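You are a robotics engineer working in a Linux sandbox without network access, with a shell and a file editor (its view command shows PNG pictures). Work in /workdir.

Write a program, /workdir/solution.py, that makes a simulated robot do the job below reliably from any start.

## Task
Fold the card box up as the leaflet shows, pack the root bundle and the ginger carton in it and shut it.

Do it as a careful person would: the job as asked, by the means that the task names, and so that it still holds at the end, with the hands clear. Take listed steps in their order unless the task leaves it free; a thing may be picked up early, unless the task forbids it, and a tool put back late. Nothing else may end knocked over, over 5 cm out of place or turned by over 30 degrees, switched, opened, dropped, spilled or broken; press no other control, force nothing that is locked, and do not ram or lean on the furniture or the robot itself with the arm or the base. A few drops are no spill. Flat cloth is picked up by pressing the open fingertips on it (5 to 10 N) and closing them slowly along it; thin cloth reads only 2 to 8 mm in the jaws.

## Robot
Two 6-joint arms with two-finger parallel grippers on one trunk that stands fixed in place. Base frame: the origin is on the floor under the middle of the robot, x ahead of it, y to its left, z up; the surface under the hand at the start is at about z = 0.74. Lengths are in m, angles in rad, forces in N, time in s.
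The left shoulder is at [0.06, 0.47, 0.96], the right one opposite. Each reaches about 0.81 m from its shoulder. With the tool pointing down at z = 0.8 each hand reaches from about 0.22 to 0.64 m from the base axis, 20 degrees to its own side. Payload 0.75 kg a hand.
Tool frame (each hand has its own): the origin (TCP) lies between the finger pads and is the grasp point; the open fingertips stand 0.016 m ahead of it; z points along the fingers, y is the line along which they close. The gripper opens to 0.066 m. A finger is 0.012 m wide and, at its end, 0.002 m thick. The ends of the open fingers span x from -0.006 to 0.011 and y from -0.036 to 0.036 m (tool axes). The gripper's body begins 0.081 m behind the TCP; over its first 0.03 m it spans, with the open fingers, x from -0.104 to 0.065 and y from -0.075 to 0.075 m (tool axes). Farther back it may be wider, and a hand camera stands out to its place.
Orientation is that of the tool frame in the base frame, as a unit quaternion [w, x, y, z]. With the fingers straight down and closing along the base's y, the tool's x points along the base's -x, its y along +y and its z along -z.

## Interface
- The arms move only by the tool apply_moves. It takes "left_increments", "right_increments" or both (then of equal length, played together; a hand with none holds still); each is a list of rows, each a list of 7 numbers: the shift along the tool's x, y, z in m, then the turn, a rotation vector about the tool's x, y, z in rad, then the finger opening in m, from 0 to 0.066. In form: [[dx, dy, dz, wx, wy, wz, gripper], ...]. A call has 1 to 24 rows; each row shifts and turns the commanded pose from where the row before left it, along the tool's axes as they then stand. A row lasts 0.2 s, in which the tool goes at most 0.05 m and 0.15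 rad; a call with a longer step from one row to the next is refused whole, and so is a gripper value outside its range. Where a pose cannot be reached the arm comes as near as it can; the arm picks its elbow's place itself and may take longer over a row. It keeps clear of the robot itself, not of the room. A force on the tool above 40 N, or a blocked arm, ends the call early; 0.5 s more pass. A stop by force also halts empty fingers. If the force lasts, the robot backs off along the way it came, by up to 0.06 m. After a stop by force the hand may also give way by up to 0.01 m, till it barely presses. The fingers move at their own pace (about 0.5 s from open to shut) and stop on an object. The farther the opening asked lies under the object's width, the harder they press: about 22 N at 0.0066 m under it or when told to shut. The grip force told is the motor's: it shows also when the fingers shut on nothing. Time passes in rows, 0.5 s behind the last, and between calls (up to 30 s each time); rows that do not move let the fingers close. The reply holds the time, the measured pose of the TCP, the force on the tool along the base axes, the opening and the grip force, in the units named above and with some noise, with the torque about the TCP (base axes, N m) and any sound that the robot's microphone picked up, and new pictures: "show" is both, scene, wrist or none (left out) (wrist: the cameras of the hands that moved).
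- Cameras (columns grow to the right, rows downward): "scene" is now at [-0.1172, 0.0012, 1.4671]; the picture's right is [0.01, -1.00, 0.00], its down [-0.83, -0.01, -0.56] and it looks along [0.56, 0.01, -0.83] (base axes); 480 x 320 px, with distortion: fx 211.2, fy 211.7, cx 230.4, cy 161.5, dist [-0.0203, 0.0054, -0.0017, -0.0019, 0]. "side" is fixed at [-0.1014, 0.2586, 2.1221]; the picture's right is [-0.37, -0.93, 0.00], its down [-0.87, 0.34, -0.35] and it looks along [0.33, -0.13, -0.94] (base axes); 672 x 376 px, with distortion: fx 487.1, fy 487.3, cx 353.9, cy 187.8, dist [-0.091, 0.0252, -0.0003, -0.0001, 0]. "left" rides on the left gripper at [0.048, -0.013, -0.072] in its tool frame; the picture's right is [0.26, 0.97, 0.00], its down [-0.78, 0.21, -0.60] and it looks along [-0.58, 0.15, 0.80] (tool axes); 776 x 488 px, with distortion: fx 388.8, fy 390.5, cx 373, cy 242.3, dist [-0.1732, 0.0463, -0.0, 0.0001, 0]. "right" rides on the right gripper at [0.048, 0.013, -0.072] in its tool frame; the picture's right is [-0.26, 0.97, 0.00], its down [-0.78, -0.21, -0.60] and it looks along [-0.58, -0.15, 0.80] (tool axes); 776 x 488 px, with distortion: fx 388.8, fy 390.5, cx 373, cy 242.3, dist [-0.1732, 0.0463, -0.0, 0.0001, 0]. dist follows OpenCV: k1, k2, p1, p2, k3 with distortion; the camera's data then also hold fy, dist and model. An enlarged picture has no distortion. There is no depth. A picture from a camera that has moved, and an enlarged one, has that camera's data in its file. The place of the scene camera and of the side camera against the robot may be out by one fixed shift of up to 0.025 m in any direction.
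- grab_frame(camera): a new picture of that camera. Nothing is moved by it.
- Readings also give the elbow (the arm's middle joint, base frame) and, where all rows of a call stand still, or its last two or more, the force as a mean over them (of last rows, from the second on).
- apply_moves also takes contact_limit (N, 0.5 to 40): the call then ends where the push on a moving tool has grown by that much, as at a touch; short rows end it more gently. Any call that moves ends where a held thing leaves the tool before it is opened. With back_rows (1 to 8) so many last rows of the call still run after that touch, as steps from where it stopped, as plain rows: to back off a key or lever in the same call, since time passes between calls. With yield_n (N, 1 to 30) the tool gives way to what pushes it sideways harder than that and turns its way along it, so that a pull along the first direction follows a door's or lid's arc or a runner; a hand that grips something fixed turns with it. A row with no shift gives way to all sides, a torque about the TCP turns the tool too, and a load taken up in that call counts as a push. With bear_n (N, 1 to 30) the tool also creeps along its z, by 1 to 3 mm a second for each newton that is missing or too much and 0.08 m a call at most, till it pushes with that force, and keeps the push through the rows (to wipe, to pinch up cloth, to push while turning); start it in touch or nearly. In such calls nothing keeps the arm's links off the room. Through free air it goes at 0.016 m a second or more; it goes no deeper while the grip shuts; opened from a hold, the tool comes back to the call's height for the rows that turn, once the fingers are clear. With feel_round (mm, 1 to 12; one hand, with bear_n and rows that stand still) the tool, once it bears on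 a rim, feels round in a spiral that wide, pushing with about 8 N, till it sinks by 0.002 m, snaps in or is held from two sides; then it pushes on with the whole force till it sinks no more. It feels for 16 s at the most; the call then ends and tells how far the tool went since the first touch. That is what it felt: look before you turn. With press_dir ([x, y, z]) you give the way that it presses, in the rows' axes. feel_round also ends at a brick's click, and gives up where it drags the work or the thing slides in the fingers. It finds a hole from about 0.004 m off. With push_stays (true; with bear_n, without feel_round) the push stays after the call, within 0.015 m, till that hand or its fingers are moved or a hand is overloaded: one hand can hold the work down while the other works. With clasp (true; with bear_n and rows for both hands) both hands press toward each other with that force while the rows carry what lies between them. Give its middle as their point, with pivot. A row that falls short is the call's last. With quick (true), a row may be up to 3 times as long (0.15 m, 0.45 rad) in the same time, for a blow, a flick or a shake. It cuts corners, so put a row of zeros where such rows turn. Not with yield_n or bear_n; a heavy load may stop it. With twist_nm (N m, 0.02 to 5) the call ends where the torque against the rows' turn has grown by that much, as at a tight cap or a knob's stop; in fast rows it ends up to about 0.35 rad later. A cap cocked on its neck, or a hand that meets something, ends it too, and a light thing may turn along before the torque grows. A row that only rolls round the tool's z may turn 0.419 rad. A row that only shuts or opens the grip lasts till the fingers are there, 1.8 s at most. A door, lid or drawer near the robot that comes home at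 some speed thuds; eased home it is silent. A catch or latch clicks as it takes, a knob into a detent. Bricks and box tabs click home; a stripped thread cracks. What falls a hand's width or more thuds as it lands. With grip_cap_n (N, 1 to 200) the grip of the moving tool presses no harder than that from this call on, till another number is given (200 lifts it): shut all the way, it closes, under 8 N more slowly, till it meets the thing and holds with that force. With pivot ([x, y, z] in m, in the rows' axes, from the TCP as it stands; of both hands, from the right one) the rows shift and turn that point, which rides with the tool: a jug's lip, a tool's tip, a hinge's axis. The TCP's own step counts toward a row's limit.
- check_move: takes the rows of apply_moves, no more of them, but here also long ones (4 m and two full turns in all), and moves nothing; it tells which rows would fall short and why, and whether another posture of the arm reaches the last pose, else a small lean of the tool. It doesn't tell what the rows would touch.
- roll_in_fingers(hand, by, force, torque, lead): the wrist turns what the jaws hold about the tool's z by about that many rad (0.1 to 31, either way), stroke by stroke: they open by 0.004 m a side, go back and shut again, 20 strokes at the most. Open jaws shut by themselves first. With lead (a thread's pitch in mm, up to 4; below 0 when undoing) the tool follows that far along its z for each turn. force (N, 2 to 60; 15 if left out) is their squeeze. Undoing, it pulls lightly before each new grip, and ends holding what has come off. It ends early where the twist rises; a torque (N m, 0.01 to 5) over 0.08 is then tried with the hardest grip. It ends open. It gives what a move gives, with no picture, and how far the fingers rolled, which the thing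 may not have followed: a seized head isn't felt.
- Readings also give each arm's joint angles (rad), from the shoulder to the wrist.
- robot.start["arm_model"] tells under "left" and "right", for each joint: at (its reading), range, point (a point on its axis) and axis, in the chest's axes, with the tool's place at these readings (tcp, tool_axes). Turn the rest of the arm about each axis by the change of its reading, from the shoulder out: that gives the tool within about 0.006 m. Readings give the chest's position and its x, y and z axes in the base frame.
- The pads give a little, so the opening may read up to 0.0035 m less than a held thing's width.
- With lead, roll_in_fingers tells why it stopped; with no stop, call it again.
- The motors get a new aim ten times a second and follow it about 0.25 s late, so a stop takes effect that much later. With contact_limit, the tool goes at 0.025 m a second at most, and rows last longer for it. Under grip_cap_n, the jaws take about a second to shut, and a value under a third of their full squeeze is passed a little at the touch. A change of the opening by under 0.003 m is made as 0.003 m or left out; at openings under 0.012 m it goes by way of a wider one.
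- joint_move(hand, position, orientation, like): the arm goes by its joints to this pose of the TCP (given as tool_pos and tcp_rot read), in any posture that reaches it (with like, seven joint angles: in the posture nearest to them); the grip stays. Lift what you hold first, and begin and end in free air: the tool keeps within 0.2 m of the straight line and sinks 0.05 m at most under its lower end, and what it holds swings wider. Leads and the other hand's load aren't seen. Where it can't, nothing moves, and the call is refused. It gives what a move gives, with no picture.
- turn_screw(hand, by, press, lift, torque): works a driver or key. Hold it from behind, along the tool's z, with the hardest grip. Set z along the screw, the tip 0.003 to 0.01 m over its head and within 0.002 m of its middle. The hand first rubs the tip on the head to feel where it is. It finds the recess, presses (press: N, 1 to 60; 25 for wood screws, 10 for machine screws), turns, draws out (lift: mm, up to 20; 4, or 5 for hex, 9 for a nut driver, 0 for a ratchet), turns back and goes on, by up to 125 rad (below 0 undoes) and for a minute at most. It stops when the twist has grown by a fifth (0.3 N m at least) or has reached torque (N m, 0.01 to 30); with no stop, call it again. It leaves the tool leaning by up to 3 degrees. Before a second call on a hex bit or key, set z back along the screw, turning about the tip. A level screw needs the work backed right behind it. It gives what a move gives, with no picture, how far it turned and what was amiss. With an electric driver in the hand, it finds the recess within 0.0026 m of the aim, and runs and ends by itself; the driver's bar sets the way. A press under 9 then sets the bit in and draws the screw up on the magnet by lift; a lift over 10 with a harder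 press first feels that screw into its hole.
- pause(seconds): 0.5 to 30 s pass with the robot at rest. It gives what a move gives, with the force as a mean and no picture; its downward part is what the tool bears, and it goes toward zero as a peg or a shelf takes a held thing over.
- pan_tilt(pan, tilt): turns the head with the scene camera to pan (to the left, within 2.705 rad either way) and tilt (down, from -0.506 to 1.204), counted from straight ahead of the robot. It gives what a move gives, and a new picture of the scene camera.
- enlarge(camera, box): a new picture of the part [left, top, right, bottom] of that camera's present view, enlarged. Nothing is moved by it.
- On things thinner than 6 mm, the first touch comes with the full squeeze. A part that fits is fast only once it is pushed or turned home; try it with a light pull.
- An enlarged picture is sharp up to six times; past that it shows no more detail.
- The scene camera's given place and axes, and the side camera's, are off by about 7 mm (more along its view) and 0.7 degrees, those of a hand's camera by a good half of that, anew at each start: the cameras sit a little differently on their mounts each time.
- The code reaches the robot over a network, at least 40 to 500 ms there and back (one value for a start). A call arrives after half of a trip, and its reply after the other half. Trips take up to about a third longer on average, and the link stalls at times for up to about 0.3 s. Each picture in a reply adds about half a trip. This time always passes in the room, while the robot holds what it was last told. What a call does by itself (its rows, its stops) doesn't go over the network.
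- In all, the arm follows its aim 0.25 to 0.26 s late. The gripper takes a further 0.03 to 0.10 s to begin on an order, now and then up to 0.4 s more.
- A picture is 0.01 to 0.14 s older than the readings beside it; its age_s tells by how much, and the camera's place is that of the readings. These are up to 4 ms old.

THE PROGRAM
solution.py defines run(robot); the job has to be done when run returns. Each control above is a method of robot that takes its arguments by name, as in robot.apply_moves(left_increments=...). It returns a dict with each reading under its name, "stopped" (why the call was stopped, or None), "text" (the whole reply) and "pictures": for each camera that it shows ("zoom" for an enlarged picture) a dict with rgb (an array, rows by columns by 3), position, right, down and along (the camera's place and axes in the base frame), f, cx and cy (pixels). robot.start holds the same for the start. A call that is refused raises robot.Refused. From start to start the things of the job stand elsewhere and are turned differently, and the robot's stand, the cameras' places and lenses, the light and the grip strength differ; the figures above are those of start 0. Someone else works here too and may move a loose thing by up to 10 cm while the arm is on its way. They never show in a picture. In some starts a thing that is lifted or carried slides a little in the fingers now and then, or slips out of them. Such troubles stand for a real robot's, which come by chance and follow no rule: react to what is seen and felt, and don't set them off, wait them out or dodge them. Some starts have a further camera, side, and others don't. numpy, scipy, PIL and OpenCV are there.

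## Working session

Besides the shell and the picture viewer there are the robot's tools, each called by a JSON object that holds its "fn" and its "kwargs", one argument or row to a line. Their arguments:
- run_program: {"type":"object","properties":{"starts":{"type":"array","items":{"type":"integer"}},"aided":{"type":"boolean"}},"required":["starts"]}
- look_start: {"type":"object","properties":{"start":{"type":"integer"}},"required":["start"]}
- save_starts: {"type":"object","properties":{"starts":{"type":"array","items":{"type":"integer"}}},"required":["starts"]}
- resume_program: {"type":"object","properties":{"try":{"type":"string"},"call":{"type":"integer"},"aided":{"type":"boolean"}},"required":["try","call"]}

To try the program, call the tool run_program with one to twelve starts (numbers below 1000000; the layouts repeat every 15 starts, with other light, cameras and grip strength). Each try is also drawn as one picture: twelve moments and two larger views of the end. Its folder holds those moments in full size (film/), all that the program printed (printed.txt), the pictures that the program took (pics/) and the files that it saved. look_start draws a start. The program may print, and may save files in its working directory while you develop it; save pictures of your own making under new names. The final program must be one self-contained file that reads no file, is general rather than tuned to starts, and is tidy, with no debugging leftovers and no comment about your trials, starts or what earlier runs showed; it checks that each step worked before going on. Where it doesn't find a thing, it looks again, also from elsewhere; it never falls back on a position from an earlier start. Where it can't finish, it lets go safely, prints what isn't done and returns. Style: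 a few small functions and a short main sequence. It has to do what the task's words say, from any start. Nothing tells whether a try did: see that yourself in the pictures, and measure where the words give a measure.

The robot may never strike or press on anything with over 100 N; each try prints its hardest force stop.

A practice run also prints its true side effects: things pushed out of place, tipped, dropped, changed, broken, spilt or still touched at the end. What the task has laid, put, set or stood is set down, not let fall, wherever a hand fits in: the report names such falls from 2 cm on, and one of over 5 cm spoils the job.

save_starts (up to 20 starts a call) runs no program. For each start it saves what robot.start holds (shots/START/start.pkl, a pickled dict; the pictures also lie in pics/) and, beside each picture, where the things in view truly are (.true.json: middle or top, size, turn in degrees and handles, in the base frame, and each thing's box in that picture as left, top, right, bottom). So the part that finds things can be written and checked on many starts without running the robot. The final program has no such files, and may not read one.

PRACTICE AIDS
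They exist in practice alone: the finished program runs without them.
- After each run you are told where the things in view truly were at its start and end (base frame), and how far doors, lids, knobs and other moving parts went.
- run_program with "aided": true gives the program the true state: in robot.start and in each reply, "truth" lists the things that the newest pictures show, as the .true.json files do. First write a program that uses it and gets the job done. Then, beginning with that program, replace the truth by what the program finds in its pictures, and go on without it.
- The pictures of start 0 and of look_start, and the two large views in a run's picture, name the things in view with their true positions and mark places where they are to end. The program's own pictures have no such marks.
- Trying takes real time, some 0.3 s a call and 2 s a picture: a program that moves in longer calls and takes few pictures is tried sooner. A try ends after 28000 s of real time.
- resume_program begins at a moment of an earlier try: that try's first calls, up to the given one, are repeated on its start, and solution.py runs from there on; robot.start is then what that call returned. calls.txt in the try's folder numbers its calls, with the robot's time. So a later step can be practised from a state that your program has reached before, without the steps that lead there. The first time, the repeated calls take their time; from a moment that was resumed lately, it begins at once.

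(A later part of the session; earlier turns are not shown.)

```bash
cd /workdir/dev; cat a_base.py b_rig.py
```

```text
import contextlib
import itertools

import numpy as np
import cv2
from scipy import ndimage
from scipy.optimize import least_squares
from scipy.spatial.transform import Rotation

HANDS = ("left", "right")
SIDE = {"left": 1.0, "right": -1.0}
TABLE = 0.74
CARD = 0.003
UP = np.array([0.0, 0.0, 1.0])


class Failed(Exception):
    """A step of the job could not be completed."""


class Slipped(Failed):
    """The robot felt a held thing give way between the fingers."""


# ---------------------------------------------------------------- geometry

def vec(*values):
    return np.array(values, float)


def unit(v):
    return v / np.linalg.norm(v, axis=-1, keepdims=True)


def turn(rotvec):
    return cv2.Rodrigues(np.asarray(rotvec, float))[0]


def rotvec(R):
    return Rotation.from_matrix(R).as_rotvec()


def about(axis, angle):
    c, s = np.cos(angle), np.sin(angle)
    if axis == 0:
        return np.array([[1, 0, 0], [0, c, -s], [0, s, c]])
    if axis == 1:
        return np.array([[c, 0, s], [0, 1, 0], [-s, 0, c]])
    return np.array([[c, -s, 0], [s, c, 0], [0, 0, 1]])


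def wrap(angle):
    return (angle + np.pi) % (2 * np.pi) - np.pi


def attitude(heading, tilt, roll):
    """Tool axes: fingers tilted from straight down towards a heading, then rolled (degrees)."""
    heading, tilt, roll = np.radians([heading, tilt, roll])
    return about(2, heading) @ about(1, -tilt) @ about(2, roll) @ np.diag([-1.0, 1.0, -1.0])


# ---------------------------------------------------------------- arm kinematics

UPPER_ARM, UPPER_BEND, FOREARM, WRIST_TO_TCP, TIP = 0.3059, 0.1961, 0.3, 0.1997, 0.016
TOOL_AT_ZERO = np.array([[0.0, 0, 1], [0, 1, 0], [-1, 0, 0]])
JOINT_RANGE = np.array([[-3.05, 3.05], [-1.81, 1.22], [0.04, 3.1], [-3.05, 3.05], [-1.83, 2.19], [-3.05, 3.05]])


def shoulder(hand):
    return vec(0.06, 0.47 * SIDE[hand], 0.96)


def chain(hand, q):
    """Elbow, wrist, TCP, tool axes and joint axes for six joint angles."""
    s = SIDE[hand]
    waist = about(2, -s * q[0])
    elbow = shoulder(hand) + waist @ vec(np.sin(q[1] + UPPER_BEND), 0, np.cos(q[1] + UPPER_BEND)) * UPPER_ARM
    fore = waist @ about(1, q[1] + q[2] - np.pi / 2) @ about(0, -s * q[3])
    wrist = elbow + fore[:, 0] * FOREARM
    R = fore @ about(1, q[4]) @ about(0, -s * q[5]) @ TOOL_AT_ZERO
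    axes = np.array([-s * UP, waist[:, 1], waist[:, 1], -s * fore[:, 0], fore[:, 1], -s * R[:, 2]])
    return elbow, wrist, wrist + R[:, 2] * WRIST_TO_TCP, R, axes


def forward(hand, q):
    return chain(hand, q)[2:4]


def jacobian(hand, q):
    elbow, wrist, tcp, R, axes = chain(hand, q)
    points = np.array([shoulder(hand), shoulder(hand), elbow, wrist, wrist, wrist])
    return np.cross(axes, tcp + R[:, 2] * TIP - points).T


def inverse(hand, p, R, near=None):
    """Joint angles for a TCP pose, in the posture nearest to `near`; None where it is out of reach."""
    s = SIDE[hand]
    d = p - R[:, 2] * WRIST_TO_TCP - shoulder(hand)
    azimuth, out, span = np.arctan2(d[1], d[0]), np.hypot(d[0], d[1]), np.linalg.norm(d)
    if not 0.1 < span < UPPER_ARM + FOREARM - 0.002:
        return None
    lean = np.arctan2(out, d[2]) - np.arccos((UPPER_ARM ** 2 + span ** 2 - FOREARM ** 2) / (2 * UPPER_ARM * span))
    pitch = np.arctan2(UPPER_ARM * np.cos(lean) - d[2], out - UPPER_ARM * np.sin(lean))
    M = (about(2, azimuth) @ about(1, pitch)).T @ R @ TOOL_AT_ZERO.T
    bend = np.arccos(np.clip(M[0, 0], -1, 1))
    roll, spin = np.arctan2(M[1, 0], -M[2, 0]), np.arctan2(M[0, 1], M[0, 2])
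    arm = [-s * azimuth, lean - UPPER_BEND, pitch + np.pi / 2 - lean + UPPER_BEND]
    postures = [vec(*arm, wrap(flip - s * roll), sign * bend, wrap(flip - s * spin))
                for flip, sign in ((0, 1), (np.pi, -1))]
    if near is None:
        return postures[0]
    return min(postures, key=lambda q: np.abs(q - near)[3:].sum())


def in_range(q, margin=0.0):
    return q is not None and bool(np.all(q > JOINT_RANGE[:, 0] + margin) and np.all(q < JOINT_RANGE[:, 1] - margin))


# ---------------------------------------------------------------- motion

OPEN = 0.066
PLAY_MIDDLE = vec(-0.0005, 0.0225, 0.005, 0.0, 0.0, 0.0)
PLAY_HALF = vec(0.003, 0.0175, 0.0075, 0.003, 0.004, 0.003)
JOINT_STIFFNESS = vec(150, 190, 350, 50, 100, 10)
WORK_MIDDLE = vec(0.35, 0.0, 0.8)


def true_tcp(hand, q, errors):
    """The TCP's true pose at these joint readings."""
    p, R = forward(hand, q + errors[:6])
    tilt = turn([*errors[15:], 0])
    return tilt @ (p - WORK_MIDDLE) + WORK_MIDDLE + errors[6:9], tilt @ R


class Arm:
    """One arm: its calibration, its readings and the pose that it was last told."""

    def __init__(self, hand, reply):
        self.hand = hand
        self.errors = np.zeros(17)      # joint offsets, base shift, camera shift, camera turn, base tilt
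        self.read(reply)
        self.told = forward(hand, self.q)
        self.sense = np.zeros(6)        # the way that each joint last ran
        self.grip = self.width
        self.aim = self.pose()
        self.push = np.zeros(3)
        self.halted = True              # whether the pose that it was last told is only a guess

    def read(self, reply):
        w, x, y, z = reply[self.hand + "_tcp_rot"]
        joints = np.array(reply[self.hand + "_joint angles"])[[0, 1, 3, 4, 5, 6]]
        fine = inverse(self.hand, np.array(reply[self.hand + "_tool_pos"]),
                       Rotation.from_quat([x, y, z, w]).as_matrix(), joints)
        self.q = fine if fine is not None and np.abs(fine - joints).max() < 0.02 else joints
        self.width = reply[self.hand + "_gripper_width"]
        self.force = np.array(reply[self.hand + "_ft_force"])

    def pose(self):
        """Where the middle between the fingertips truly is, and the tool's axes."""
        p, R = true_tcp(self.hand, self.q, self.errors)
        return p + R[:, 2] * TIP, R

    def joints(self, tip, R, near=None):
        """The joint readings at which the fingertips truly have this pose."""
        near = None if near is None else near + self.errors[:6]
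        back = turn([*self.errors[15:], 0]).T
        p = back @ (tip - R[:, 2] * TIP - self.errors[6:9] - WORK_MIDDLE) + WORK_MIDDLE
        q = inverse(self.hand, p, back @ R, near)
        return q - self.errors[:6] if in_range(q) else None

    def commands(self, path):
        """Poses to command so that the tips follow a path, allowing for the play in the joints."""
        last, result = self.q, []
        for tip, R, grip, push in path:
            q = self.joints(tip, R, last)
            if q is None:
                raise Failed("the %s hand cannot reach %s" % (self.hand, np.round(tip, 3)))
            self.sense = np.clip(self.sense + (q - last) / 0.0015, -1, 1)
            load = jacobian(self.hand, q).T @ push / JOINT_STIFFNESS
            result.append((*forward(self.hand, q - PLAY_MIDDLE + PLAY_HALF * self.sense + load), grip))
            last = q
        return result

    def swing(self, tip, R, grip):
        """A straight path on which the hand turns the way that its joints allow; empty where there is none."""
        start, end = self.joints(*self.aim, self.q), self.joints(tip, R)
        if start is None or end is None:
            return []
        n = int(max(np.linalg.norm(tip - self.aim[0]) / 0.04, np.linalg.norm(rotvec(R.T @ self.aim[1])) / 0.12,
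                    np.abs(end - start)[3:].max() / 0.2)) + 1
        path, q = [], start
        for t in np.arange(1, n + 1) / n:
            pose = self.aim[0] + (tip - self.aim[0]) * t, true_tcp(self.hand, start + (end - start) * t, self.errors)[1]
            last, q = q, self.joints(*pose, q)
            if not in_range(q, 0.03) or np.abs(q - last).max() > 0.5 or q[4] < 0.15:
                return []
            path.append((*pose, grip, np.zeros(3)))
        return path

    def line(self, tip, R=None, grip=None, push=(0, 0, 0), step=0.02, rows=1, start=None):
        """A straight path from the last aim."""
        tip0, R0, _, push0 = start or (*self.aim, self.grip, self.push)
        R = R0 if R is None else R
        grip = (start[2] if start else self.grip) if grip is None else grip
        w = rotvec(R0.T @ R)
        n = int(max(rows, np.ceil(np.linalg.norm(tip - tip0) / step), np.ceil(np.linalg.norm(w) / 0.11)))
        return [(tip0 + (tip - tip0) * t, R0 @ turn(w * t), grip, push0 + (np.array(push) - push0) * t)
                for t in np.arange(1, n + 1) / n]


def increments(start, poses, parts):
    """Rows for apply_moves; the step to each pose is cut into so many parts."""
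    (p, R), rows = start, []
    for (p1, R1, grip), n in zip(poses, parts):
        shift, w = (p1 - p) / n, rotvec(R.T @ R1) / n
        for i in range(n):
            rows.append([*map(float, (R @ turn(w * i)).T @ shift), *map(float, w), float(np.clip(grip, 0, OPEN))])
        p, R = p1, R1
    return rows


def parts_needed(start, poses):
    poses = [start] + poses
    return [int(max(np.linalg.norm(b[0] - a[0]) / 0.048, np.linalg.norm(rotvec(a[1].T @ b[1])) / 0.145)) + 1
            for a, b in zip(poses, poses[1:])]


class Rig:
    """Both arms, moved by the true places of their fingertips."""

    def __init__(self, robot):
        self.robot = robot
        self.reply = robot.start
        self.arms = {hand: Arm(hand, robot.start) for hand in HANDS}
        self.scene = None       # the head camera, once it is known where it is
        self.clicks = 0

    def __getitem__(self, hand):
        return self.arms[hand]

    def call(self, control, **arguments):
        try:
            self.reply = getattr(self.robot, control)(**arguments)
        except self.robot.Refused as refusal:
            raise Failed(str(refusal)) from refusal
        if "left_tool_pos" in self.reply:
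            for arm in self.arms.values():
                arm.read(self.reply)
        self.clicks += sum(line.count("click") for line in self.reply["text"].splitlines() if "heard" in line)
        return self.reply

    def jump(self, hand, tip, R, near=None):
        """Go through free air by the joints."""
        arm = self[hand]
        q = arm.joints(np.array(tip), R, near)
        if q is None:
            raise Failed("the %s hand cannot reach %s" % (hand, np.round(tip, 3)))
        p, told = forward(hand, q - PLAY_MIDDLE)
        x, y, z, w = Rotation.from_matrix(told).as_quat()
        self.call("joint_move", hand=hand, position=p.tolist(), orientation=[w, x, y, z],
                  like=np.insert(q, 2, 0.0).tolist())
        arm.told, arm.aim, arm.push = (p, told), (np.array(tip, float), R), np.zeros(3)
        arm.sense, arm.halted = np.clip((q - arm.q) / PLAY_HALF, -1, 1), False

    def follow(self, paths, **options):
        """Play a path for one hand or both. A stop ends it, and sets both hands' aims to where they are."""
        n = max(map(len, paths.values()))
        paths = {hand: path + path[-1:] * (n - len(path)) for hand, path in paths.items()}
        poses = {hand: self[hand].commands(path) for hand, path in paths.items()}
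        parts = np.max([parts_needed(self[hand].told, poses[hand]) for hand in paths], axis=0)
        rows = {hand: increments(self[hand].told, poses[hand], parts) for hand in paths}
        for hand, path in paths.items():
            arm = self[hand]
            arm.told, arm.aim, arm.grip, arm.push = poses[hand][-1][:2], path[-1][:2], path[-1][2], path[-1][3]
        for first in range(0, parts.sum(), 24):
            chunk = {hand + "_increments": rows[hand][first:first + 24] for hand in paths}
            if self.call("apply_moves", **chunk, **options)["stopped"]:
                for hand, arm in self.arms.items():
                    arm.told, arm.aim, arm.push, arm.halted = forward(hand, arm.q), arm.pose(), np.zeros(3), True
                raise (Slipped if "held thing" in self.reply["stopped"] else Failed)(self.reply["stopped"])

    def move(self, hand, tip, R=None, **how):
        self.follow({hand: self[hand].line(np.array(tip, float), R, **how)})

    def travel(self, hand, tip, R, grip=None):
        """Go through free air, in a straight line where the arm can."""
        arm = self[hand]
        tip, grip = np.array(tip, float), arm.grip if grip is None else grip
        changed, path = grip != arm.grip, [] if arm.halted else arm.swing(tip, R, grip)
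        if path:
            self.follow({hand: path})
        if not path or np.linalg.norm(arm.pose()[0] - tip) > 0.006:
            self.jump(hand, tip, R)
        if changed and abs(arm.width - grip) > 0.003:
            self.set_grip(hand, grip)

    def set_grip(self, hand, grip, rows=1, **options):
        self[hand].grip = grip
        self.call("apply_moves", **{hand + "_increments": [[0.0] * 6 + [float(grip)]] * rows}, **options)


def come_down(rig, hand, tip, R, grip, box=None):
    """Come over a place, set the fingers and sink to it; a box that is given is first seen to be still there."""
    rig.travel(hand, vec(tip[0], tip[1], max(TABLE + 0.085, tip[2] + 0.02)), R, grip)
    if box:
        confirm(rig, box)
    rig.move(hand, tip, grip=grip, step=0.015)


def go_up(rig, hand, height=0.09):
    tip = rig[hand].aim[0]
    rig.move(hand, vec(tip[0], tip[1], max(tip[2], TABLE + height)), step=0.015)


def wait(rig, seconds):
    rig.call("pause", seconds=float(np.clip(seconds, 0.5, 30)))


def park(rig, hands=HANDS):
    """Take the hands out of the head camera's view."""
    if not any(attempt(rig, go_aside, hands) for _ in range(3)):
        raise Failed("the hands cannot get clear")


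def go_aside(rig, hands):
    """Go up, out to the side and then to the resting place."""
    places, upright = {hand: vec(0.27, 0.5 * SIDE[hand], 1.02) for hand in hands}, attitude(0, 0, 0)
    paths = {}
    for hand in hands:
        arm = rig[hand]
        x, y, z = arm.aim[0]
        if z < TABLE + 0.2 and y * SIDE[hand] < 0.24:
            paths[hand] = arm.line(vec(x, y, max(z, TABLE + 0.1)), step=0.015)
            paths[hand] += arm.line(vec(min(x, 0.36), 0.25 * SIDE[hand], max(z, TABLE + 0.15)), step=0.04, start=paths[hand][-1])
        elif z < TABLE + 0.1:
            paths[hand] = arm.line(vec(x, y, TABLE + 0.1), step=0.015)
    if paths:
        rig.follow(paths)
    away = [hand for hand in hands if np.linalg.norm(rig[hand].pose()[0] - places[hand]) > 0.03]
    paths = {hand: rig[hand].swing(places[hand], upright, rig[hand].grip) for hand in away if not rig[hand].halted}
    if any(paths.values()):
        rig.follow({hand: path for hand, path in paths.items() if path})
    for hand in away:
        if np.linalg.norm(rig[hand].pose()[0] - places[hand]) > 0.03:
            rig.jump(hand, places[hand], upright)


def withdraw(rig):
    """Let go of whatever the fingers hold or press on, and draw them out backwards."""
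    for hand in HANDS:
        arm = rig[hand]
        with contextlib.suppress(Failed):
            rig.set_grip(hand, min(arm.width + 0.012, OPEN), grip_cap_n=200)
            tip, R = arm.pose()
            if tip[2] < TABLE + 0.2:
                rig.move(hand, tip - R[:, 2] * 0.04, R, step=0.01)


def attempt(rig, action, *arguments):
    """Try something once; if it goes wrong, get the hands free."""
    try:
        action(rig, *arguments)
        return True
    except Failed as trouble:
        print("Trouble:", trouble)
        withdraw(rig)
        return False
```

```bash
cd /workdir/dev; cat c_vis.py d_box.py
```

```text
# ---------------------------------------------------------------- cameras

class View:
    """A picture with its camera's pose and lens."""

    def __init__(self, picture, position=None, axes=None):
        self.picture = picture
        self.rgb = picture["rgb"]
        self.position = np.array(picture["position"]) if position is None else position
        self.axes = np.stack([picture[k] for k in ("right", "down", "along")], 1) if axes is None else axes
        self.focal = vec(picture["f"], picture.get("fy", picture["f"]))
        self.centre = vec(picture["cx"], picture["cy"])
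        self.dist = np.array(picture.get("dist", np.zeros(5)), float)

    def moved(self, x):
        return View(self.picture, self.position + x[:3], turn(x[3:6]) @ self.axes)

    def project(self, points):
        d = (points - self.position) @ self.axes
        x, y = np.clip(d[..., :2] / np.maximum(d[..., 2:], 1e-3), -2, 2).T
        k1, k2, p1, p2, k3 = self.dist
        r2 = x * x + y * y
        gain = 1 + r2 * (k1 + r2 * (k2 + r2 * k3))
        bent = np.stack([x * gain + 2 * p1 * x * y + p2 * (r2 + 2 * x * x),
                         y * gain + 2 * p2 * x * y + p1 * (r2 + 2 * y * y)]).T
        return bent * self.focal + self.centre

    def on_plane(self, pixels, z):
        K = np.array([[self.focal[0], 0, self.centre[0]], [0, self.focal[1], self.centre[1]], [0, 0, 1]])
        flat = cv2.undistortPointsIter(np.array(pixels, float).reshape(-1, 1, 2), K, self.dist, None, None,
                                       (cv2.TERM_CRITERIA_COUNT, 30, 0)).reshape(-1, 2)
        rays = np.c_[flat, np.ones(len(flat))] @ self.axes.T
        return self.position + rays * (z - self.position[2]) / rays[:, 2:]

    def card_or_table(self):
        """+1 where the picture shows brown card, -1 where it shows the blue table, else 0."""
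        rgb = cv2.GaussianBlur(self.rgb.astype(np.float32), (0, 0), 0.8)
        r, g, b = rgb.transpose(2, 0, 1)
        warm = (r - b) / (r + g + b + 30)
        return ((warm > 0.05) & (r > 1.02 * g) & (r > 45)).astype(np.float32) - ((warm < -0.035) & (b > 45))

    def things_and_labels(self):
        """From -1 for the table to +1 for whatever lies on it (0 for the dark arms), and the mask of white labels."""
        r, g, b = self.rgb.astype(np.float32).transpose(2, 0, 1)
        blue = np.median(np.append(b[self.card_or_table() < 0], 140))
        things = np.clip(((r - 0.6 * b) / blue - 0.45) / 0.15, -1, 1) * (np.maximum(r, b) > 0.5 * blue)
        return np.float32(things), np.float32((b > 1.1 * blue) & (r > 0.95 * b))

    def card_level(self):
        rgb = self.rgb.astype(np.float32)
        return cv2.GaussianBlur(rgb[..., 0] - 0.6 * rgb[..., 2], (0, 0), 0.7)


def sample(image, pixels):
    return ndimage.map_coordinates(image, [pixels[..., 1], pixels[..., 0]], order=1)


# ---------------------------------------------------------------- the flat blank

HALF_OUTLINE = [
    (0, -178.3), (24, -178.3), (26, -181.4), (58, -181.4), (60, -178.3), (71.1, -178.3), (74.1, -131.3),
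    (74.1, -126.2), (78, -126.2), (78, -82), (76.5, -74.4), (80.1, -74.4), (80.1, -134), (113, -134), (123, -114),
    (123, -74.4), (124.6, -74.4), (124.6, 74.4), (122.8, 74.4), (122.8, 108.7), (112.8, 128.8), (79.8, 128.8),
    (79.8, 74.4), (76.7, 74.4), (76.7, 125.8), (73.2, 125.8), (73.2, 131.5), (80, 133), (88, 138), (96, 147),
    (104, 159), (112.3, 175), (112.3, 245.7), (73.2, 260.9), (73.2, 268.5), (67.3, 268.5), (55.8, 307.5), (0, 307.5)]
OUTLINE = np.array(HALF_OUTLINE + [(-x, y) for x, y in HALF_OUTLINE[-2:0:-1]]) / 1000
SLOTS = [np.array([(s * 24, -72.6), (s * 24, -68.2), (s * 60, -68.2), (s * 60, -72.6)][::s]) / 1000 for s in (1, -1)]


def edge_points(polygons, step=0.004):
    """Points along the edges of flat polygons, and the outward normals there."""
    points, normals = [], []
    for polygon in polygons:
        for a, b in zip(polygon, np.roll(polygon, -1, 0)):
            length = np.linalg.norm(b - a)
            if length >= 0.008:
                d = (b - a) / length
                for t in np.linspace(0.002, length - 0.002, int((length - 0.004) / step) + 2)[1:-1]:
                    points.append([*(a + d * t), 0.0])
                    normals.append([d[1], -d[0], 0.0])
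    return np.array(points), np.array(normals)


EDGE, EDGE_NORMAL = edge_points([OUTLINE] + SLOTS)
EDGE_IS_OUTER = np.array([cv2.pointPolygonTest(np.float32(OUTLINE * 1000), tuple(p[:2] * 1000), True) < -6
                          for p in EDGE + EDGE_NORMAL * 0.01])


def placed(pose, points, z=TABLE):
    """Points of the box's own frame in the base frame, for a box pose (x, y, yaw)."""
    return np.asarray(points) @ about(2, pose[2]).T + vec(pose[0], pose[1], z)


def nearest_edges(level, pixels, outward, reach, usable=None):
    """Where the card's level drops most steeply along each outward line, and whether that is a clear edge."""
    steps = np.arange(-reach - 1, reach + 1.01, 0.5)
    lines = pixels[:, None] + outward[:, None] * steps[:, None]
    profile = sample(level, lines)
    drop = profile[:, :-2] - profile[:, 2:]
    k, i = np.clip(drop.argmax(1), 1, drop.shape[1] - 2), np.arange(len(pixels))
    a, b, c = drop[i, k - 1], drop[i, k], drop[i, k + 1]
    offset = steps[k + 1] + 0.5 * np.clip(0.5 * (a - c) / np.minimum(a - 2 * b + c, -1e-6), -1, 1)
    return pixels + outward * offset[:, None], (b > 7) & (usable is None or sample(usable, lines).min(1) > 0.99)


def fit_outline(view, projector, x, spread, usable, coarse=True):
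    """Fit parameters x, by which projector(x, points) draws the flat blank, to its outline in a picture."""
    start, colours, level = x.copy(), view.card_or_table() * usable, view.card_level()
    rim, out = EDGE[EDGE_IS_OUTER][::2], EDGE_NORMAL[EDGE_IS_OUTER][::2]
    scale = view.focal[0] / np.linalg.norm(view.position - vec(0.4, 0, TABLE))
    for width in (0.012, 0.005) if coarse else ():
        blurred = cv2.GaussianBlur(colours, (0, 0), min(max(width * scale * 0.7, 1), 1000 * width))
        probes, sign = np.r_[rim - out * width, rim + out * width], np.repeat([1, -1], len(rim))
        x = least_squares(lambda x: np.r_[1 - sample(blurred, projector(x, probes)) * sign, (x - start) / spread],
                          x, x_scale=spread, max_nfev=30).x
    for reach in (8, 4, 2.5):
        pixels = projector(x, EDGE)
        along = unit(projector(x, EDGE + np.cross(EDGE_NORMAL, UP) * 0.001) - pixels + 1e-9)
        outward = np.c_[along[:, 1], -along[:, 0]]
        outward *= np.sign(((projector(x, EDGE + EDGE_NORMAL * 0.001) - pixels) * outward).sum(1))[:, None]
        found, good = nearest_edges(level, pixels, outward, reach, usable)
        good &= EDGE_IS_OUTER | (reach < 5)
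        fit = least_squares(lambda x: np.r_[((projector(x, EDGE[good]) - found[good]) * outward[good]).sum(1),
                                            0.3 * (x - start) / spread],
                            x, loss="cauchy", f_scale=reach / 4, x_scale=spread)
        x = fit.x
    return x, int((np.abs(fit.fun[:-len(x)]) < 0.8).sum()), fit.jac


def not_fingers(view):
    """Mask of a hand camera's picture without the dark fingers."""
    dark = np.uint8(cv2.GaussianBlur(view.rgb, (0, 0), 1.5).max(2) < 55)
    return 1 - np.float32(cv2.dilate(cv2.morphologyEx(dark, cv2.MORPH_OPEN, np.ones((11, 11))), np.ones((9, 9))))


def locate_camera(view, pose, usable, search=0.0):
    """Find a camera's true pose from the blank that it sees."""
    def projector(x, points):
        return view.moved(x).project(placed(pose, points, TABLE + CARD))

    x = np.zeros(6)
    if search:
        blurred = cv2.GaussianBlur(view.card_or_table() * usable, (0, 0), 12)
        rim, out = EDGE[EDGE_IS_OUTER][::2], EDGE_NORMAL[EDGE_IS_OUTER][::2]
        probes, sign = np.r_[rim - out * 0.012, rim + out * 0.012], np.repeat([1, -1], len(rim))
        swings = np.arange(-search, search + 0.01, 0.03)
        guesses = [np.r_[0, 0, 0, view.axes @ vec(a, b, c)] for a in swings for b in swings for c in (-0.06, 0, 0.06)]
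        x = max(guesses, key=lambda x: sample(blurred, projector(x, probes)) @ sign)
    x, count, weight = fit_outline(view, projector, x, np.repeat([0.02, 0.1], 3), usable)
    return view.moved(x), count, np.linalg.cholesky(weight.T @ weight).T


# ---------------------------------------------------------------- calibration

ERROR_SPREAD = np.r_[np.radians([1.0, 1.0, 1.0, 2.0, 2.0, 3.0]), [0.006] * 3, [0.005] * 3, np.radians([0.5] * 5)]


def camera_mount(hand):
    """A hand camera's nominal place and axes in the tool frame."""
    s = SIDE[hand]
    right = unit(vec(0.2559 * s, 0.9667, 0))
    along = unit(vec(-0.597 * right[1], 0.597 * right[0], 0.8024))
    return vec(0.0482, -0.0129 * s, -0.072), np.stack([right, np.cross(along, right), along], 1)


def camera_pose(hand, q, errors):
    p, R = true_tcp(hand, q, errors)
    place, axes = camera_mount(hand)
    return p + R @ (place + errors[9:12]), R @ turn(errors[12:15]) @ axes


def hand_view(rig, hand):
    """A new picture of a hand's camera with its calibrated pose, and the joint readings that belong to it."""
    view = View(rig.call("grab_frame", camera=hand)["pictures"][hand])
    place, axes = camera_mount(hand)
    R = Rotation.from_matrix(view.axes @ axes.T).as_matrix()
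    q = inverse(hand, view.position - R @ place, R, rig[hand].q)
    q = rig[hand].q if q is None else q
    return View(view.picture, *camera_pose(hand, q, rig[hand].errors)), q


def solve_errors(rig, sights, pose):
    """Fit both arms' errors and the blank's pose to the camera poses found from the blank."""
    spread = np.r_[0.03, 0.03, 0.05, ERROR_SPREAD, ERROR_SPREAD]

    def misfit(x):
        errors, yaw = dict(zip(HANDS, x[3:].reshape(2, -1))), about(2, x[2])
        out = [np.r_[x[:3] - pose, x[3:]] / spread]
        for hand, q, position, axes, weight in sights:
            p, R = camera_pose(hand, q, errors[hand])
            out.append(weight @ np.r_[yaw.T @ (p - vec(x[0], x[1], 0)) - position, rotvec(yaw.T @ R @ axes.T)])
        return np.concatenate(out)

    fit = least_squares(misfit, np.r_[pose, rig["left"].errors, rig["right"].errors], x_scale=spread, loss="soft_l1",
                        f_scale=2.0, max_nfev=15)
    rig["left"].errors, rig["right"].errors = fit.x[3:].reshape(2, -1)
    return fit.x[:3], np.abs(fit.fun[len(spread):]).reshape(-1, 6).max(1)


def sight(rig, hand, pose):
    """One calibration picture: joint readings, and the camera's pose in the blank's frame with its weight."""
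    view, q = hand_view(rig, hand)
    view, count, weight = locate_camera(view, pose, not_fingers(view), search=0.12)
    if count < 90:
        return None
    back = about(2, -pose[2])
    rotate = np.kron(np.eye(2), back)
    cover = rotate @ np.linalg.inv(weight.T @ weight) @ rotate.T * 0.25 + np.diag(np.repeat([3e-4, 1e-3], 3) ** 2)
    return (hand, q, back @ (view.position - vec(pose[0], pose[1], 0)), back @ view.axes,
            np.linalg.cholesky(np.linalg.inv(cover)).T)


def look_pose(arm, target, heading, tilt, roll, distance):
    """A hand pose from which its camera looks at a target past the open fingers."""
    R = attitude(heading, tilt, roll)
    place, axes = camera_mount(arm.hand)
    return target - R @ axes @ unit(vec(0, -0.15, 1)) * distance + R @ (vec(0, 0, TIP) - place), R


CALIBRATION_LOOKS = [(50, 5, 0), (55, 5, 90), (60, 30, 160), (95, 40, 90), (10, 35, 100), (10, 30, -80), (60, 0, -100),
                     (100, 25, -60)]


def tour(rig, hand, pose):
    """Take a hand round the blank, and stop at each place from which its camera is to look."""
    s, arm = SIDE[hand], rig[hand]
    target = placed(pose, vec(0, 0.04, 0))
    target[:2] = np.clip(target[:2], [0.36, -0.1], [0.45, 0.1])
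    for heading, tilt, roll in CALIBRATION_LOOKS:
        tip, R = look_pose(arm, target, -s * heading, tilt, s * roll, 0.27)
        tip[:] = np.clip(tip[0], 0.27, 0.45), tip[1], max(tip[2], 0.86)
        for aside in np.arange(0, 0.3, 0.015):
            q = arm.joints(tip + vec(0, s * aside, 0), R)
            if in_range(q, 0.1) and q[2] > 0.7:
                with contextlib.suppress(Failed):
                    rig.jump(hand, tip + vec(0, s * aside, 0), R)
                    yield
                break
    park(rig, [hand])


def calibrate(rig, box):
    """Find where the hands and the cameras truly are, with the flat blank as the measure."""
    for _ in range(3):
        find_blank(rig, box)
        sights, misses, pose = [], [], box.pose
        for hand in HANDS:
            rig[hand].errors = np.zeros(17)
            for _ in tour(rig, hand, pose):
                seen = sight(rig, hand, pose)
                if seen:
                    sights.append(seen)
                    pose, misses = solve_errors(rig, sights, pose)
        good = min(sum(seen[0] == hand and miss < 6 for seen, miss in zip(sights, misses)) for hand in HANDS)
        note(rig, "calibration %s %s" % (good, np.round(misses, 1)))
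        if good >= 4 and attempt(rig, confirm, box):
            R = about(2, pose[2] - box.pose[2])
            position = R @ (rig.scene.position - vec(*box.pose[:2], 0)) + vec(*pose[:2], 0)
            rig.scene, box.pose = View(rig.scene.picture, position, R @ rig.scene.axes), pose
            return
    raise Failed("the hands' cameras do not get a steady view of the blank")


# ---------------------------------------------------------------- the folding box

def both_ways(half):
    return half + [(-x, y) for x, y in half[::-1]]


def mirrored(panels):
    """The panels of the +X half together with their mirror images."""
    result = {}
    for s, sign in ((1, "+"), (-1, "-")):
        for name, (parent, (x, y), (dx, dy), corners) in panels.items():
            result[name + sign] = (parent + sign * (parent in panels), (s * x, y), (s * dx, dy),
                                   [(s * x, y) for x, y in corners[::s]])
    return result


# name: parent, a point of the crease, the way from the crease into the panel, outline (mm, in the flat blank)
PANELS = {
    "base": (None, None, None, both_ways([(76.6, -76.7), (76.6, 76.7)])),
    "front": ("base", (0, -76.7), (0, -1), both_ways([(78, -124.7), (78, -82), (76.6, -76.7)])),
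    "top": ("front", (0, -124.7), (0, -1), both_ways([(74.1, -131.3), (74.1, -124.7)])),
    "inner": ("top", (0, -131.3), (0, -1), both_ways([(24, -178.3), (26, -181.4), (58, -181.4), (60, -178.3),
                                                     (71.1, -178.3), (74.1, -131.3)])),
    "back": ("base", (0, 76.7), (0, 1), both_ways([(76.7, 76.7), (76.7, 124.7)])),
    "lid": ("back", (0, 124.7), (0, 1), both_ways([(72, 124.7), (72, 267.8)])),
    "flap": ("lid", (0, 267.8), (0, 1), both_ways([(67.3, 267.8), (55.8, 307.5)])),
    **mirrored({
        "side": ("base", (76.6, 0), (1, 0), [(76.6, -73.2), (124.6, -73.2), (124.6, 73.2), (76.6, 73.2)]),
        "front ear": ("side", (100, -73.2), (0, -1), [(80.1, -134), (113, -134), (123, -114), (123, -73.2), (80.1, -73.2)]),
        "back ear": ("side", (100, 73.2), (0, 1), [(79.8, 73.2), (122.8, 73.2), (122.8, 108.7), (112.8, 128.8), (79.8, 128.8)]),
        "wing": ("lid", (72, 210), (1, 0), [(72, 131.5), (80, 133), (88, 138), (96, 147), (104, 159), (112.3, 175),
                                            (112.3, 245.7), (72, 260.9)])})}


class Box:
    """The box's pose on the table and the angles of its creases (degrees)."""

    def __init__(self, pose, angles=None):
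        self.pose = np.array(pose, float)
        self.angles = dict(angles or dict.fromkeys(PANELS, 0.0))

    def bent(self, angles):
        return Box(self.pose, {**self.angles, **angles})

    def frame(self, panel):
        """Rotation and shift that take a panel from the flat blank to where it is."""
        parent, crease, out, _ = PANELS[panel]
        if parent is None:
            return about(2, self.pose[2]), vec(self.pose[0], self.pose[1], TABLE + CARD / 2)
        R, p = self.frame(parent)
        fold, crease = turn(vec(out[1], -out[0], 0) * np.radians(self.angles[panel])), vec(*crease, 0) / 1000
        return R @ fold, p + R @ (crease - fold @ crease)

    def at(self, x, y, z=0.0, panel="base"):
        """A point of a panel, given in mm in the flat blank, with z counted from the middle of the card."""
        R, p = self.frame(panel)
        return R @ vec(x, y, z) / 1000 + p

    def solids(self):
        """The corners of each panel."""
        return [np.array([(x, y, z) for x, y in PANELS[panel][3] for z in (-1.5, 1.5)]) / 1000 @ R.T + p
                for panel, (R, p) in zip(PANELS, map(self.frame, PANELS))]

    def crease(self, panel):
        """A point of a panel's crease, the parent's outward direction and normal, and the crease's axis."""
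        parent, point, out, _ = PANELS[panel]
        R = self.frame(parent)[0]
        out = R @ vec(*out, 0)
        return self.at(*point, 0, parent), out, R[:, 2], np.cross(out, R[:, 2])
```

```bash
cd /workdir/dev; cat e_see.py f_place.py
```

```text
# ---------------------------------------------------------------- finding the box and the items

ITEM = np.array([(x, y, z) for x in (-0.055, 0.055) for y in (-0.025, 0.025) for z in (0.0, 0.022)])
LABEL = np.array([(x, y, 22) for x in range(-20, 21, 2) for y in range(-18, 19, 2)]) / 1000
LOOSE_PANELS = ("back", "lid", "side+", "side-", "front", "wing+", "wing-")
MAP_MIDDLE = vec(140, 200)
PANEL_MAP = np.zeros((530, 281), np.uint8)      # the flat blank's panels by number, a pixel to a millimetre
for number, (*_, outline) in enumerate(PANELS.values()):
    cv2.fillPoly(PANEL_MAP, [np.int32((outline + MAP_MIDDLE) * 8)], number + 1, shift=3)
RIMS = [edge_points([np.array(outline) / 1000], 0.005) for *_, outline in PANELS.values()]
RIM, RIM_NORMAL = (np.concatenate(part) for part in zip(*RIMS))
RIM_PANEL = np.concatenate([[number] * len(points) for number, (points, _) in enumerate(RIMS)])


def search(view, colours, solids, yaws, around, cell=0.004):
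    """Try a thing at every place on the table and at these turns; solids(pose) gives its convex parts' corners.
    Returns for each place how well it matches the picture, and the poses."""
    z, half = TABLE + CARD, int(max(np.linalg.norm(s[:, :2], axis=1).max() for s in solids(np.zeros(3))) / cell) + 25
    xs, ys = np.arange(0.12 - half * cell, 0.72 + half * cell, cell), np.arange(-0.66 - half * cell, 0.66 + half * cell, cell)
    grid = np.stack(np.broadcast_arrays(xs[:, None], ys[None], z), -1)
    top = np.float32(sample(colours, view.project(grid)) * ((xs > 0.08) & (xs < 0.85))[:, None])
    scores = []
    for yaw in yaws:
        shape = np.zeros((2 * half + 1,) * 2, np.uint8)
        for solid in solids(vec(*around[:2], yaw)):
            shadow = view.position + (solid - view.position) * (z - view.position[2]) / (solid[:, 2:] - view.position[2])
            corners = ((shadow[:, :2] - around[:2]) / cell + half)[:, ::-1]
            cv2.fillConvexPoly(shape, cv2.convexHull(np.int32(np.round(corners * 8))), 1, shift=3)
        template = 2.0 * shape - cv2.dilate(shape, np.ones((9, 9))) - 0.7 * cv2.erode(shape, np.ones((9, 9)))
        template = cv2.GaussianBlur(np.float32(template / np.abs(template).sum()), (0, 0), 1)
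        scores.append(cv2.matchTemplate(top, template, cv2.TM_CCORR))
    places = grid[half:-half, half:-half, :2]
    return np.max(scores, 0).ravel(), np.dstack([places, yaws[np.argmax(scores, 0)]]).reshape(-1, 3)


def search_box(view, box, swing):
    """The box's rough pose, wherever it is, turned by up to so many degrees."""
    scores, poses = search(view, view.card_or_table(), lambda pose: Box(pose, box.angles).solids(),
                           box.pose[2] + np.radians(np.arange(-swing, swing, 3)), box.pose)
    return Box(poses[scores.argmax()], box.angles), scores.max()


def search_items(view, box, around, cell=0.004):
    """Poses of the items that lie on the table beside the box, the best match first."""
    colours, labels = view.things_and_labels()
    for solid in box.solids():
        cv2.fillConvexPoly(colours, cv2.convexHull(np.int32(view.project(solid))), -0.2)
    scores, poses = search(view, colours, lambda pose: [placed(pose, ITEM)], np.radians(np.arange(0, 180, 3)), around, cell)
    items = []
    while scores.max() > 0.48:
        pose = poses[scores.argmax()]
        scores[np.linalg.norm(poses[:, :2] - pose[:2], axis=1) < 0.06] = 0
        if sample(labels, view.project(placed(pose, LABEL))).mean() > 0.42:
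            items.append(pose)
    return items


def on_panels(box, numbers, points):
    """Points of the flat blank where their panels have taken them, and those panels' axes."""
    R, p = (np.array(part)[numbers] for part in zip(*map(box.frame, PANELS)))
    return np.einsum("nij,nj->ni", R, points) + p, R


def card_behind(view, box, points):
    """How far behind each point the camera's ray first meets the card."""
    distance = np.linalg.norm(points - view.position, axis=1)
    nearest = np.full(len(points), np.inf)
    for number, (R, p) in enumerate(map(box.frame, PANELS)):
        eye, rays = R.T @ (view.position - p), (points - view.position) @ R / distance[:, None]
        way = -eye[2] / (rays[:, 2] + 1e-9)
        x, y = np.int32(np.clip((eye + rays * way[:, None])[:, :2] * 1000 + MAP_MIDDLE + 0.5, 0, (280, 529))).T
        nearest = np.where((PANEL_MAP[y, x] == number + 1) & (way > 0), np.minimum(nearest, way), nearest)
    return nearest - distance


class Edges:
    """The edges of the box that a camera should see, against the table or against other card."""

    def __init__(self, view, box):
        points, R = on_panels(box, RIM_PANEL, RIM)
        out, face = np.einsum("nij,nj->ni", R, RIM_NORMAL), R[:, :, 2]
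        aside = unit(np.cross(np.cross(face, out), points - view.position))
        aside *= np.sign((aside * out).sum(1))[:, None]
        lift = np.sign((aside * face).sum(1))[:, None] * CARD / 2
        behind = card_behind(view, box, points + face * lift + aside * 0.002)
        seen = (card_behind(view, box, points - out * 0.001) > -0.005) & (behind > 0.006)
        self.view, self.on_table = view, np.isinf(behind[seen])
        self.numbers, self.points = RIM_PANEL[seen], (RIM + UP * lift)[seen]
        self.pixels = self.draw(box)
        along = view.project((points + face * lift + np.cross(face, out) * 0.001)[seen]) - self.pixels
        self.millimetre = view.project((points + face * lift + aside * 0.001)[seen]) - self.pixels
        self.outward = unit(np.c_[along[:, 1], -along[:, 0]] + 1e-9)
        self.outward *= np.sign((self.outward * self.millimetre).sum(1))[:, None]

    def draw(self, box):
        return self.view.project(on_panels(box, self.numbers, self.points)[0])

    def beside(self, image, millimetres, pixels=None):
        """An image's values so far inside and outside of each edge."""
        pixels = self.pixels if pixels is None else pixels
        return (sample(image, pixels + self.millimetre * way) for way in (-millimetres, millimetres))


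class Looks:
    """What one picture says about the box."""

    def __init__(self, view):
        self.view, self.colours, self.level = view, view.card_or_table(), view.card_level()
        self.shade = cv2.GaussianBlur(np.log(view.rgb[..., 0] + np.float32(20)), (0, 0), 0.7) * 150

    def evidence(self, box):
        """How much of the box's edges and of its area the picture bears out."""
        edges = Edges(self.view, box)
        (inside, outside), (near, far) = edges.beside(self.colours, 2.5), edges.beside(self.shade, 1.2)
        lines = np.where(edges.on_table, (inside - outside) / 2, np.minimum(np.abs(near - far) / 25, 1) - 0.25)
        area = np.zeros(self.colours.shape, np.uint8)
        for solid in box.solids():
            cv2.fillConvexPoly(area, cv2.convexHull(np.int32(self.view.project(solid) * 8)), 1, shift=3)
        return lines.sum() + (self.colours * area).sum() / (edges.millimetre ** 2).sum(1).mean() / 50

    def agreement(self, box):
        """The share of the box's outline that is in view, and the share of that which lies where it should."""
        edges = Edges(self.view, box)
        inside, outside = (side[edges.on_table] for side in edges.beside(self.colours, 3))
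        known = (np.abs(inside) > 0.5) & (np.abs(outside) > 0.5)
        return known.mean(), np.sum(inside - outside > 1.5) / max(known.sum(), 1)

    def shift(self, box):
        """Move the whole box onto the card in the picture."""
        edges = Edges(self.view, box)
        for width in (10, 4):
            blurred = cv2.GaussianBlur(self.colours, (0, 0), 0.7 * width * np.abs(edges.millimetre).sum(1).mean())

            def misfit(pose):
                inside, outside = edges.beside(blurred, width, edges.draw(Box(pose, box.angles)))
                return np.r_[(1 - inside)[edges.on_table], (1 + outside)[edges.on_table], (pose - box.pose) / (0.02, 0.02, 0.1)]

            box = Box(least_squares(misfit, box.pose, x_scale=(0.02, 0.02, 0.1), max_nfev=15).x, box.angles)
        return box

    def settle(self, box, panels):
        """Fit the pose and some angles to the nearest edges."""
        spread = np.r_[0.01, 0.01, 0.05, [8] * len(panels)]
        for reach in (4, 2.5):
            edges, start = Edges(self.view, box), np.r_[box.pose, [box.angles[panel] for panel in panels]]
            inside, outside = edges.beside(self.colours, 4)
            found, good = nearest_edges(self.level, edges.pixels, edges.outward, reach)
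            good &= edges.on_table & (inside > 0.5) & (outside < -0.5)
            contrast = np.sign(np.subtract(*edges.beside(self.shade, 1.5)))
            for sign in (1, -1):
                inner, clear = nearest_edges(self.shade * sign, edges.pixels, edges.outward, reach / 2)
                clear &= ~edges.on_table & (contrast == sign) & (inside > 0.5) & (outside > 0.5)
                found[clear], good = inner[clear], good | clear
            weight = good * np.where(edges.on_table, 1, 0.4)

            def model(x):
                return Box(x[:3], {**box.angles, **dict(zip(panels, x[3:]))})

            box = model(least_squares(
                lambda x: np.r_[((edges.draw(model(x)) - found) * edges.outward).sum(1) * weight, 0.5 * (x - start) / spread],
                start, loss="cauchy", f_scale=reach / 5, x_scale=spread, max_nfev=15).x)
        return box

    def fit(self, box, hoped):
        """Fit the box's pose and the angles that have changed, whether or not they came out as hoped."""
        guesses = [self.settle(self.shift(guess), []) for guess in [box.bent(hoped)] + [box] * bool(hoped)]
        for i, guess in enumerate(guesses):
            for panel in hoped:
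                likely = guess.angles[panel]
                guess = max((guess.bent({panel: angle}) for angle in likely + np.arange(-96, 97, 4) if -25 < angle < 112),
                            key=lambda box: self.evidence(box) - 0.1 * abs(box.angles[panel] - likely))
            guesses[i] = self.settle(guess, list(hoped))
        return max(guesses, key=self.evidence)


def zoom_on(rig, points, margin=0.035):
    """An enlarged picture of the head camera that holds these points."""
    pixels = rig.scene.project(np.concatenate([points + vec(x, y, 0) * margin for x in (-1, 1) for y in (-1, 1)]))
    size = vec(*rig.scene.rgb.shape[1::-1])
    half = size / 2 * np.clip((np.ptp(pixels, axis=0) / size).max(), 1 / 6, 1)
    middle = np.clip((pixels.min(0) + pixels.max(0)) / 2, half, size - half)
    picture = rig.call("enlarge", camera="scene", box=np.r_[middle - half, middle + half].tolist())["pictures"]["zoom"]
    return View(picture, rig.scene.position, rig.scene.axes)


def overviews(rig):
    """Pictures of the table: from the head, and then from each hand, first of the middle and then of its own side."""
    yield View(rig.call("grab_frame", camera="scene")["pictures"]["scene"], rig.scene.position, rig.scene.axes)
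    for aside in (0.05, 0.35):
        for hand in HANDS:
            rig.travel(hand, *look_pose(rig[hand], vec(0.4, aside * SIDE[hand], TABLE), -70 * SIDE[hand], 0, 0, 0.42), OPEN)
            view = hand_view(rig, hand)[0]
            park(rig, [hand])
            yield view


def look(rig, box, hoped=None):
    """Fit the box to a close picture; returns it where the picture bears it out."""
    hoped = hoped or {}
    looks = Looks(zoom_on(rig, np.concatenate(box.solids() + box.bent(hoped).solids())))
    found = looks.fit(box, hoped)
    seen, right = looks.agreement(found)
    return found if seen > 0.2 and right > 0.7 else None


def survey(rig, box, hoped=None):
    """With the hands away, find where the box is and how its creases came out."""
    park(rig)
    found, views = look(rig, box, hoped), overviews(rig)
    while not found:
        view = next(views, None)
        if view is None:
            raise Failed("the box is not to be seen as it should be")
        rough = max((search_box(view, guess, 60) for guess in (box, box.bent(hoped or {}))), key=lambda match: match[1])[0]
        found = (look(rig, Box(rough.pose, box.angles), hoped) or
                 look(rig, Box(rough.pose, box.angles), {**{p: box.angles[p] for p in LOOSE_PANELS}, **(hoped or {})}))
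    box.pose, box.angles = found.pose, found.angles


def find_blank(rig, box):
    """Search the table for the flat blank, and find how the head camera stands to it."""
    rig.scene = given = View(rig.call("grab_frame", camera="scene")["pictures"]["scene"])
    for view in overviews(rig):
        box.pose = search_box(view, Box(vec(0.38, 0, 0)), 180)[0].pose
        close = zoom_on(rig, np.concatenate(box.solids()), 0.05)
        close = locate_camera(close, box.pose, np.ones(close.rgb.shape[:2], np.float32), search=0.03)[0]
        seen, right = Looks(close).agreement(box)
        note(rig, "blank %s %.2f %.2f" % (box.pose, seen, right))
        if seen > 0.3 and right > 0.6:
            rig.scene = View(given.picture, close.position, close.axes)
            return
    raise Failed("the flat box is not to be seen")


def near(pose, goal, distance, degrees):
    return np.linalg.norm((pose - goal)[:2]) < distance and abs(wrap(pose[2] - goal[2])) < np.radians(degrees)


def confirm(rig, box):
    """Make sure that nobody has moved the box."""
    found = look(rig, box)
    if not found or not near(found.pose, box.pose, 0.006, 3):
        raise Failed("the box is no longer where it was")


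# ---------------------------------------------------------------- bringing the blank to the work place

LID_AWAY = vec(0.335, 0.0, -np.pi / 2)
DRAG_SPOTS = [vec(s * x, y, 0) / 1000 for s in (1, -1) for x, y in
              ((50, -155), (100, -105), (105, -45), (105, 45), (100, 100), (95, 210), (40, 285), (40, 0), (40, 190))]
HAND_CORNERS = np.array([(x, s * y, -d) for s in (1, -1) for x, y, d in (
    (22, 75, 88), (-22, 75, 88), (72, 34, 82), (72, 34, 127), (-112, 30, 108), (-112, 30, 160))]) / 1000


def low_corner(R):
    """How far the lowest corner of the closed fingertips lies under their middle."""
    return np.abs(R[2]) @ vec(0.007, 0.002, 0.0018)


def reach_of(hand, point):
    return np.linalg.norm((point - shoulder(hand))[..., :2], axis=-1)


def poking(hand, point):
    """Tool axes for a fingertip at a point: upright close by, leaning out where the arm would be stretched."""
    x, y, _ = point - shoulder(hand)
    return attitude(np.degrees(np.arctan2(y, x)), np.clip((np.hypot(x, y) - 0.45) * 270, 0, 30), 0)


def room_for(tip, R):
    """Whether a hand keeps clear of the robot's own stand and of the far left, where the leaflet is."""
    x, y, z = (tip + HAND_CORNERS @ R.T).T
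    return not np.any((x < 0.186) & (z < 0.845) | (y > 0.12) & (x > 0.55 - 0.17 * y))


def drag_tracks(pose, goal):
    """Tracks for a fingertip of each hand that take the blank as far towards a pose as they can.
    Where no two can be found, or it needs no turning, one fingertip draws it nearer."""
    options = []
    for part, turning in ((1.05, 1), (0.7, 1), (0.45, 1), (0.25, 1), (1.1, 0), (0.6, 0)):
        change = part * vec(*(goal - pose)[:2], turning * wrap(goal[2] - pose[2]))
        steps = int(np.linalg.norm(change * [1, 1, 0.25]) / 0.01) + 2
        tracks = np.stack([placed(pose + change * t, DRAG_SPOTS, TABLE + CARD) for t in np.linspace(0, 1, steps)], 1)
        usable = {hand: [(t, reach_of(hand, t).max()) for t in tracks if 0.3 < reach_of(hand, t).min()
                         and reach_of(hand, t).max() < 0.58 and all(room_for(p, poking(hand, p)) for p in t)]
                  for hand in HANDS}
        if not turning:
            bonus = 2 if abs(wrap(goal[2] - pose[2])) < 0.07 else -2
            options += [(bonus + part - far, {hand: t}, change) for hand in HANDS for t, far in usable[hand]]
        for (left, far), (right, farther) in itertools.product(*usable.values()) if turning else ():
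            apart = np.linalg.norm(left[0] - right[0])
            if apart > 0.24 and (left - right)[:, 1].min() > 0.14:
                options.append((part + 2 * apart - far - farther, {"left": left, "right": right}, change))
    if not options:
        raise Failed("the blank is out of reach")
    return max(options, key=lambda option: option[0])[1:]


def drag(rig, box):
    """Press the closed fingertips on the flat blank and draw it along the table."""
    tracks, change = drag_tracks(box.pose, LID_AWAY)
    paths = {}
    for hand, track in tracks.items():
        poses = [(p, poking(hand, p)) for p in [track[0]] * 2 + list(track)]
        paths[hand] = [(p + UP * low_corner(R), R, 0.0, -UP * 5) for p, R in poses]
        come_down(rig, hand, paths[hand][0][0] + UP * 0.005, paths[hand][0][1], 0.0, box if len(paths) == 1 else None)
    rig.follow(paths)
    box.pose = box.pose + 0.9 * change


def place_blank(rig, box):
    """Bring the flat blank before the robot, with its lid pointing away."""
    for _ in range(12):
        if near(box.pose, LID_AWAY, 0.012, 4):
            return
        attempt(rig, drag, box)
        survey(rig, box)
    raise Failed("the blank could not be brought to the work place")
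```

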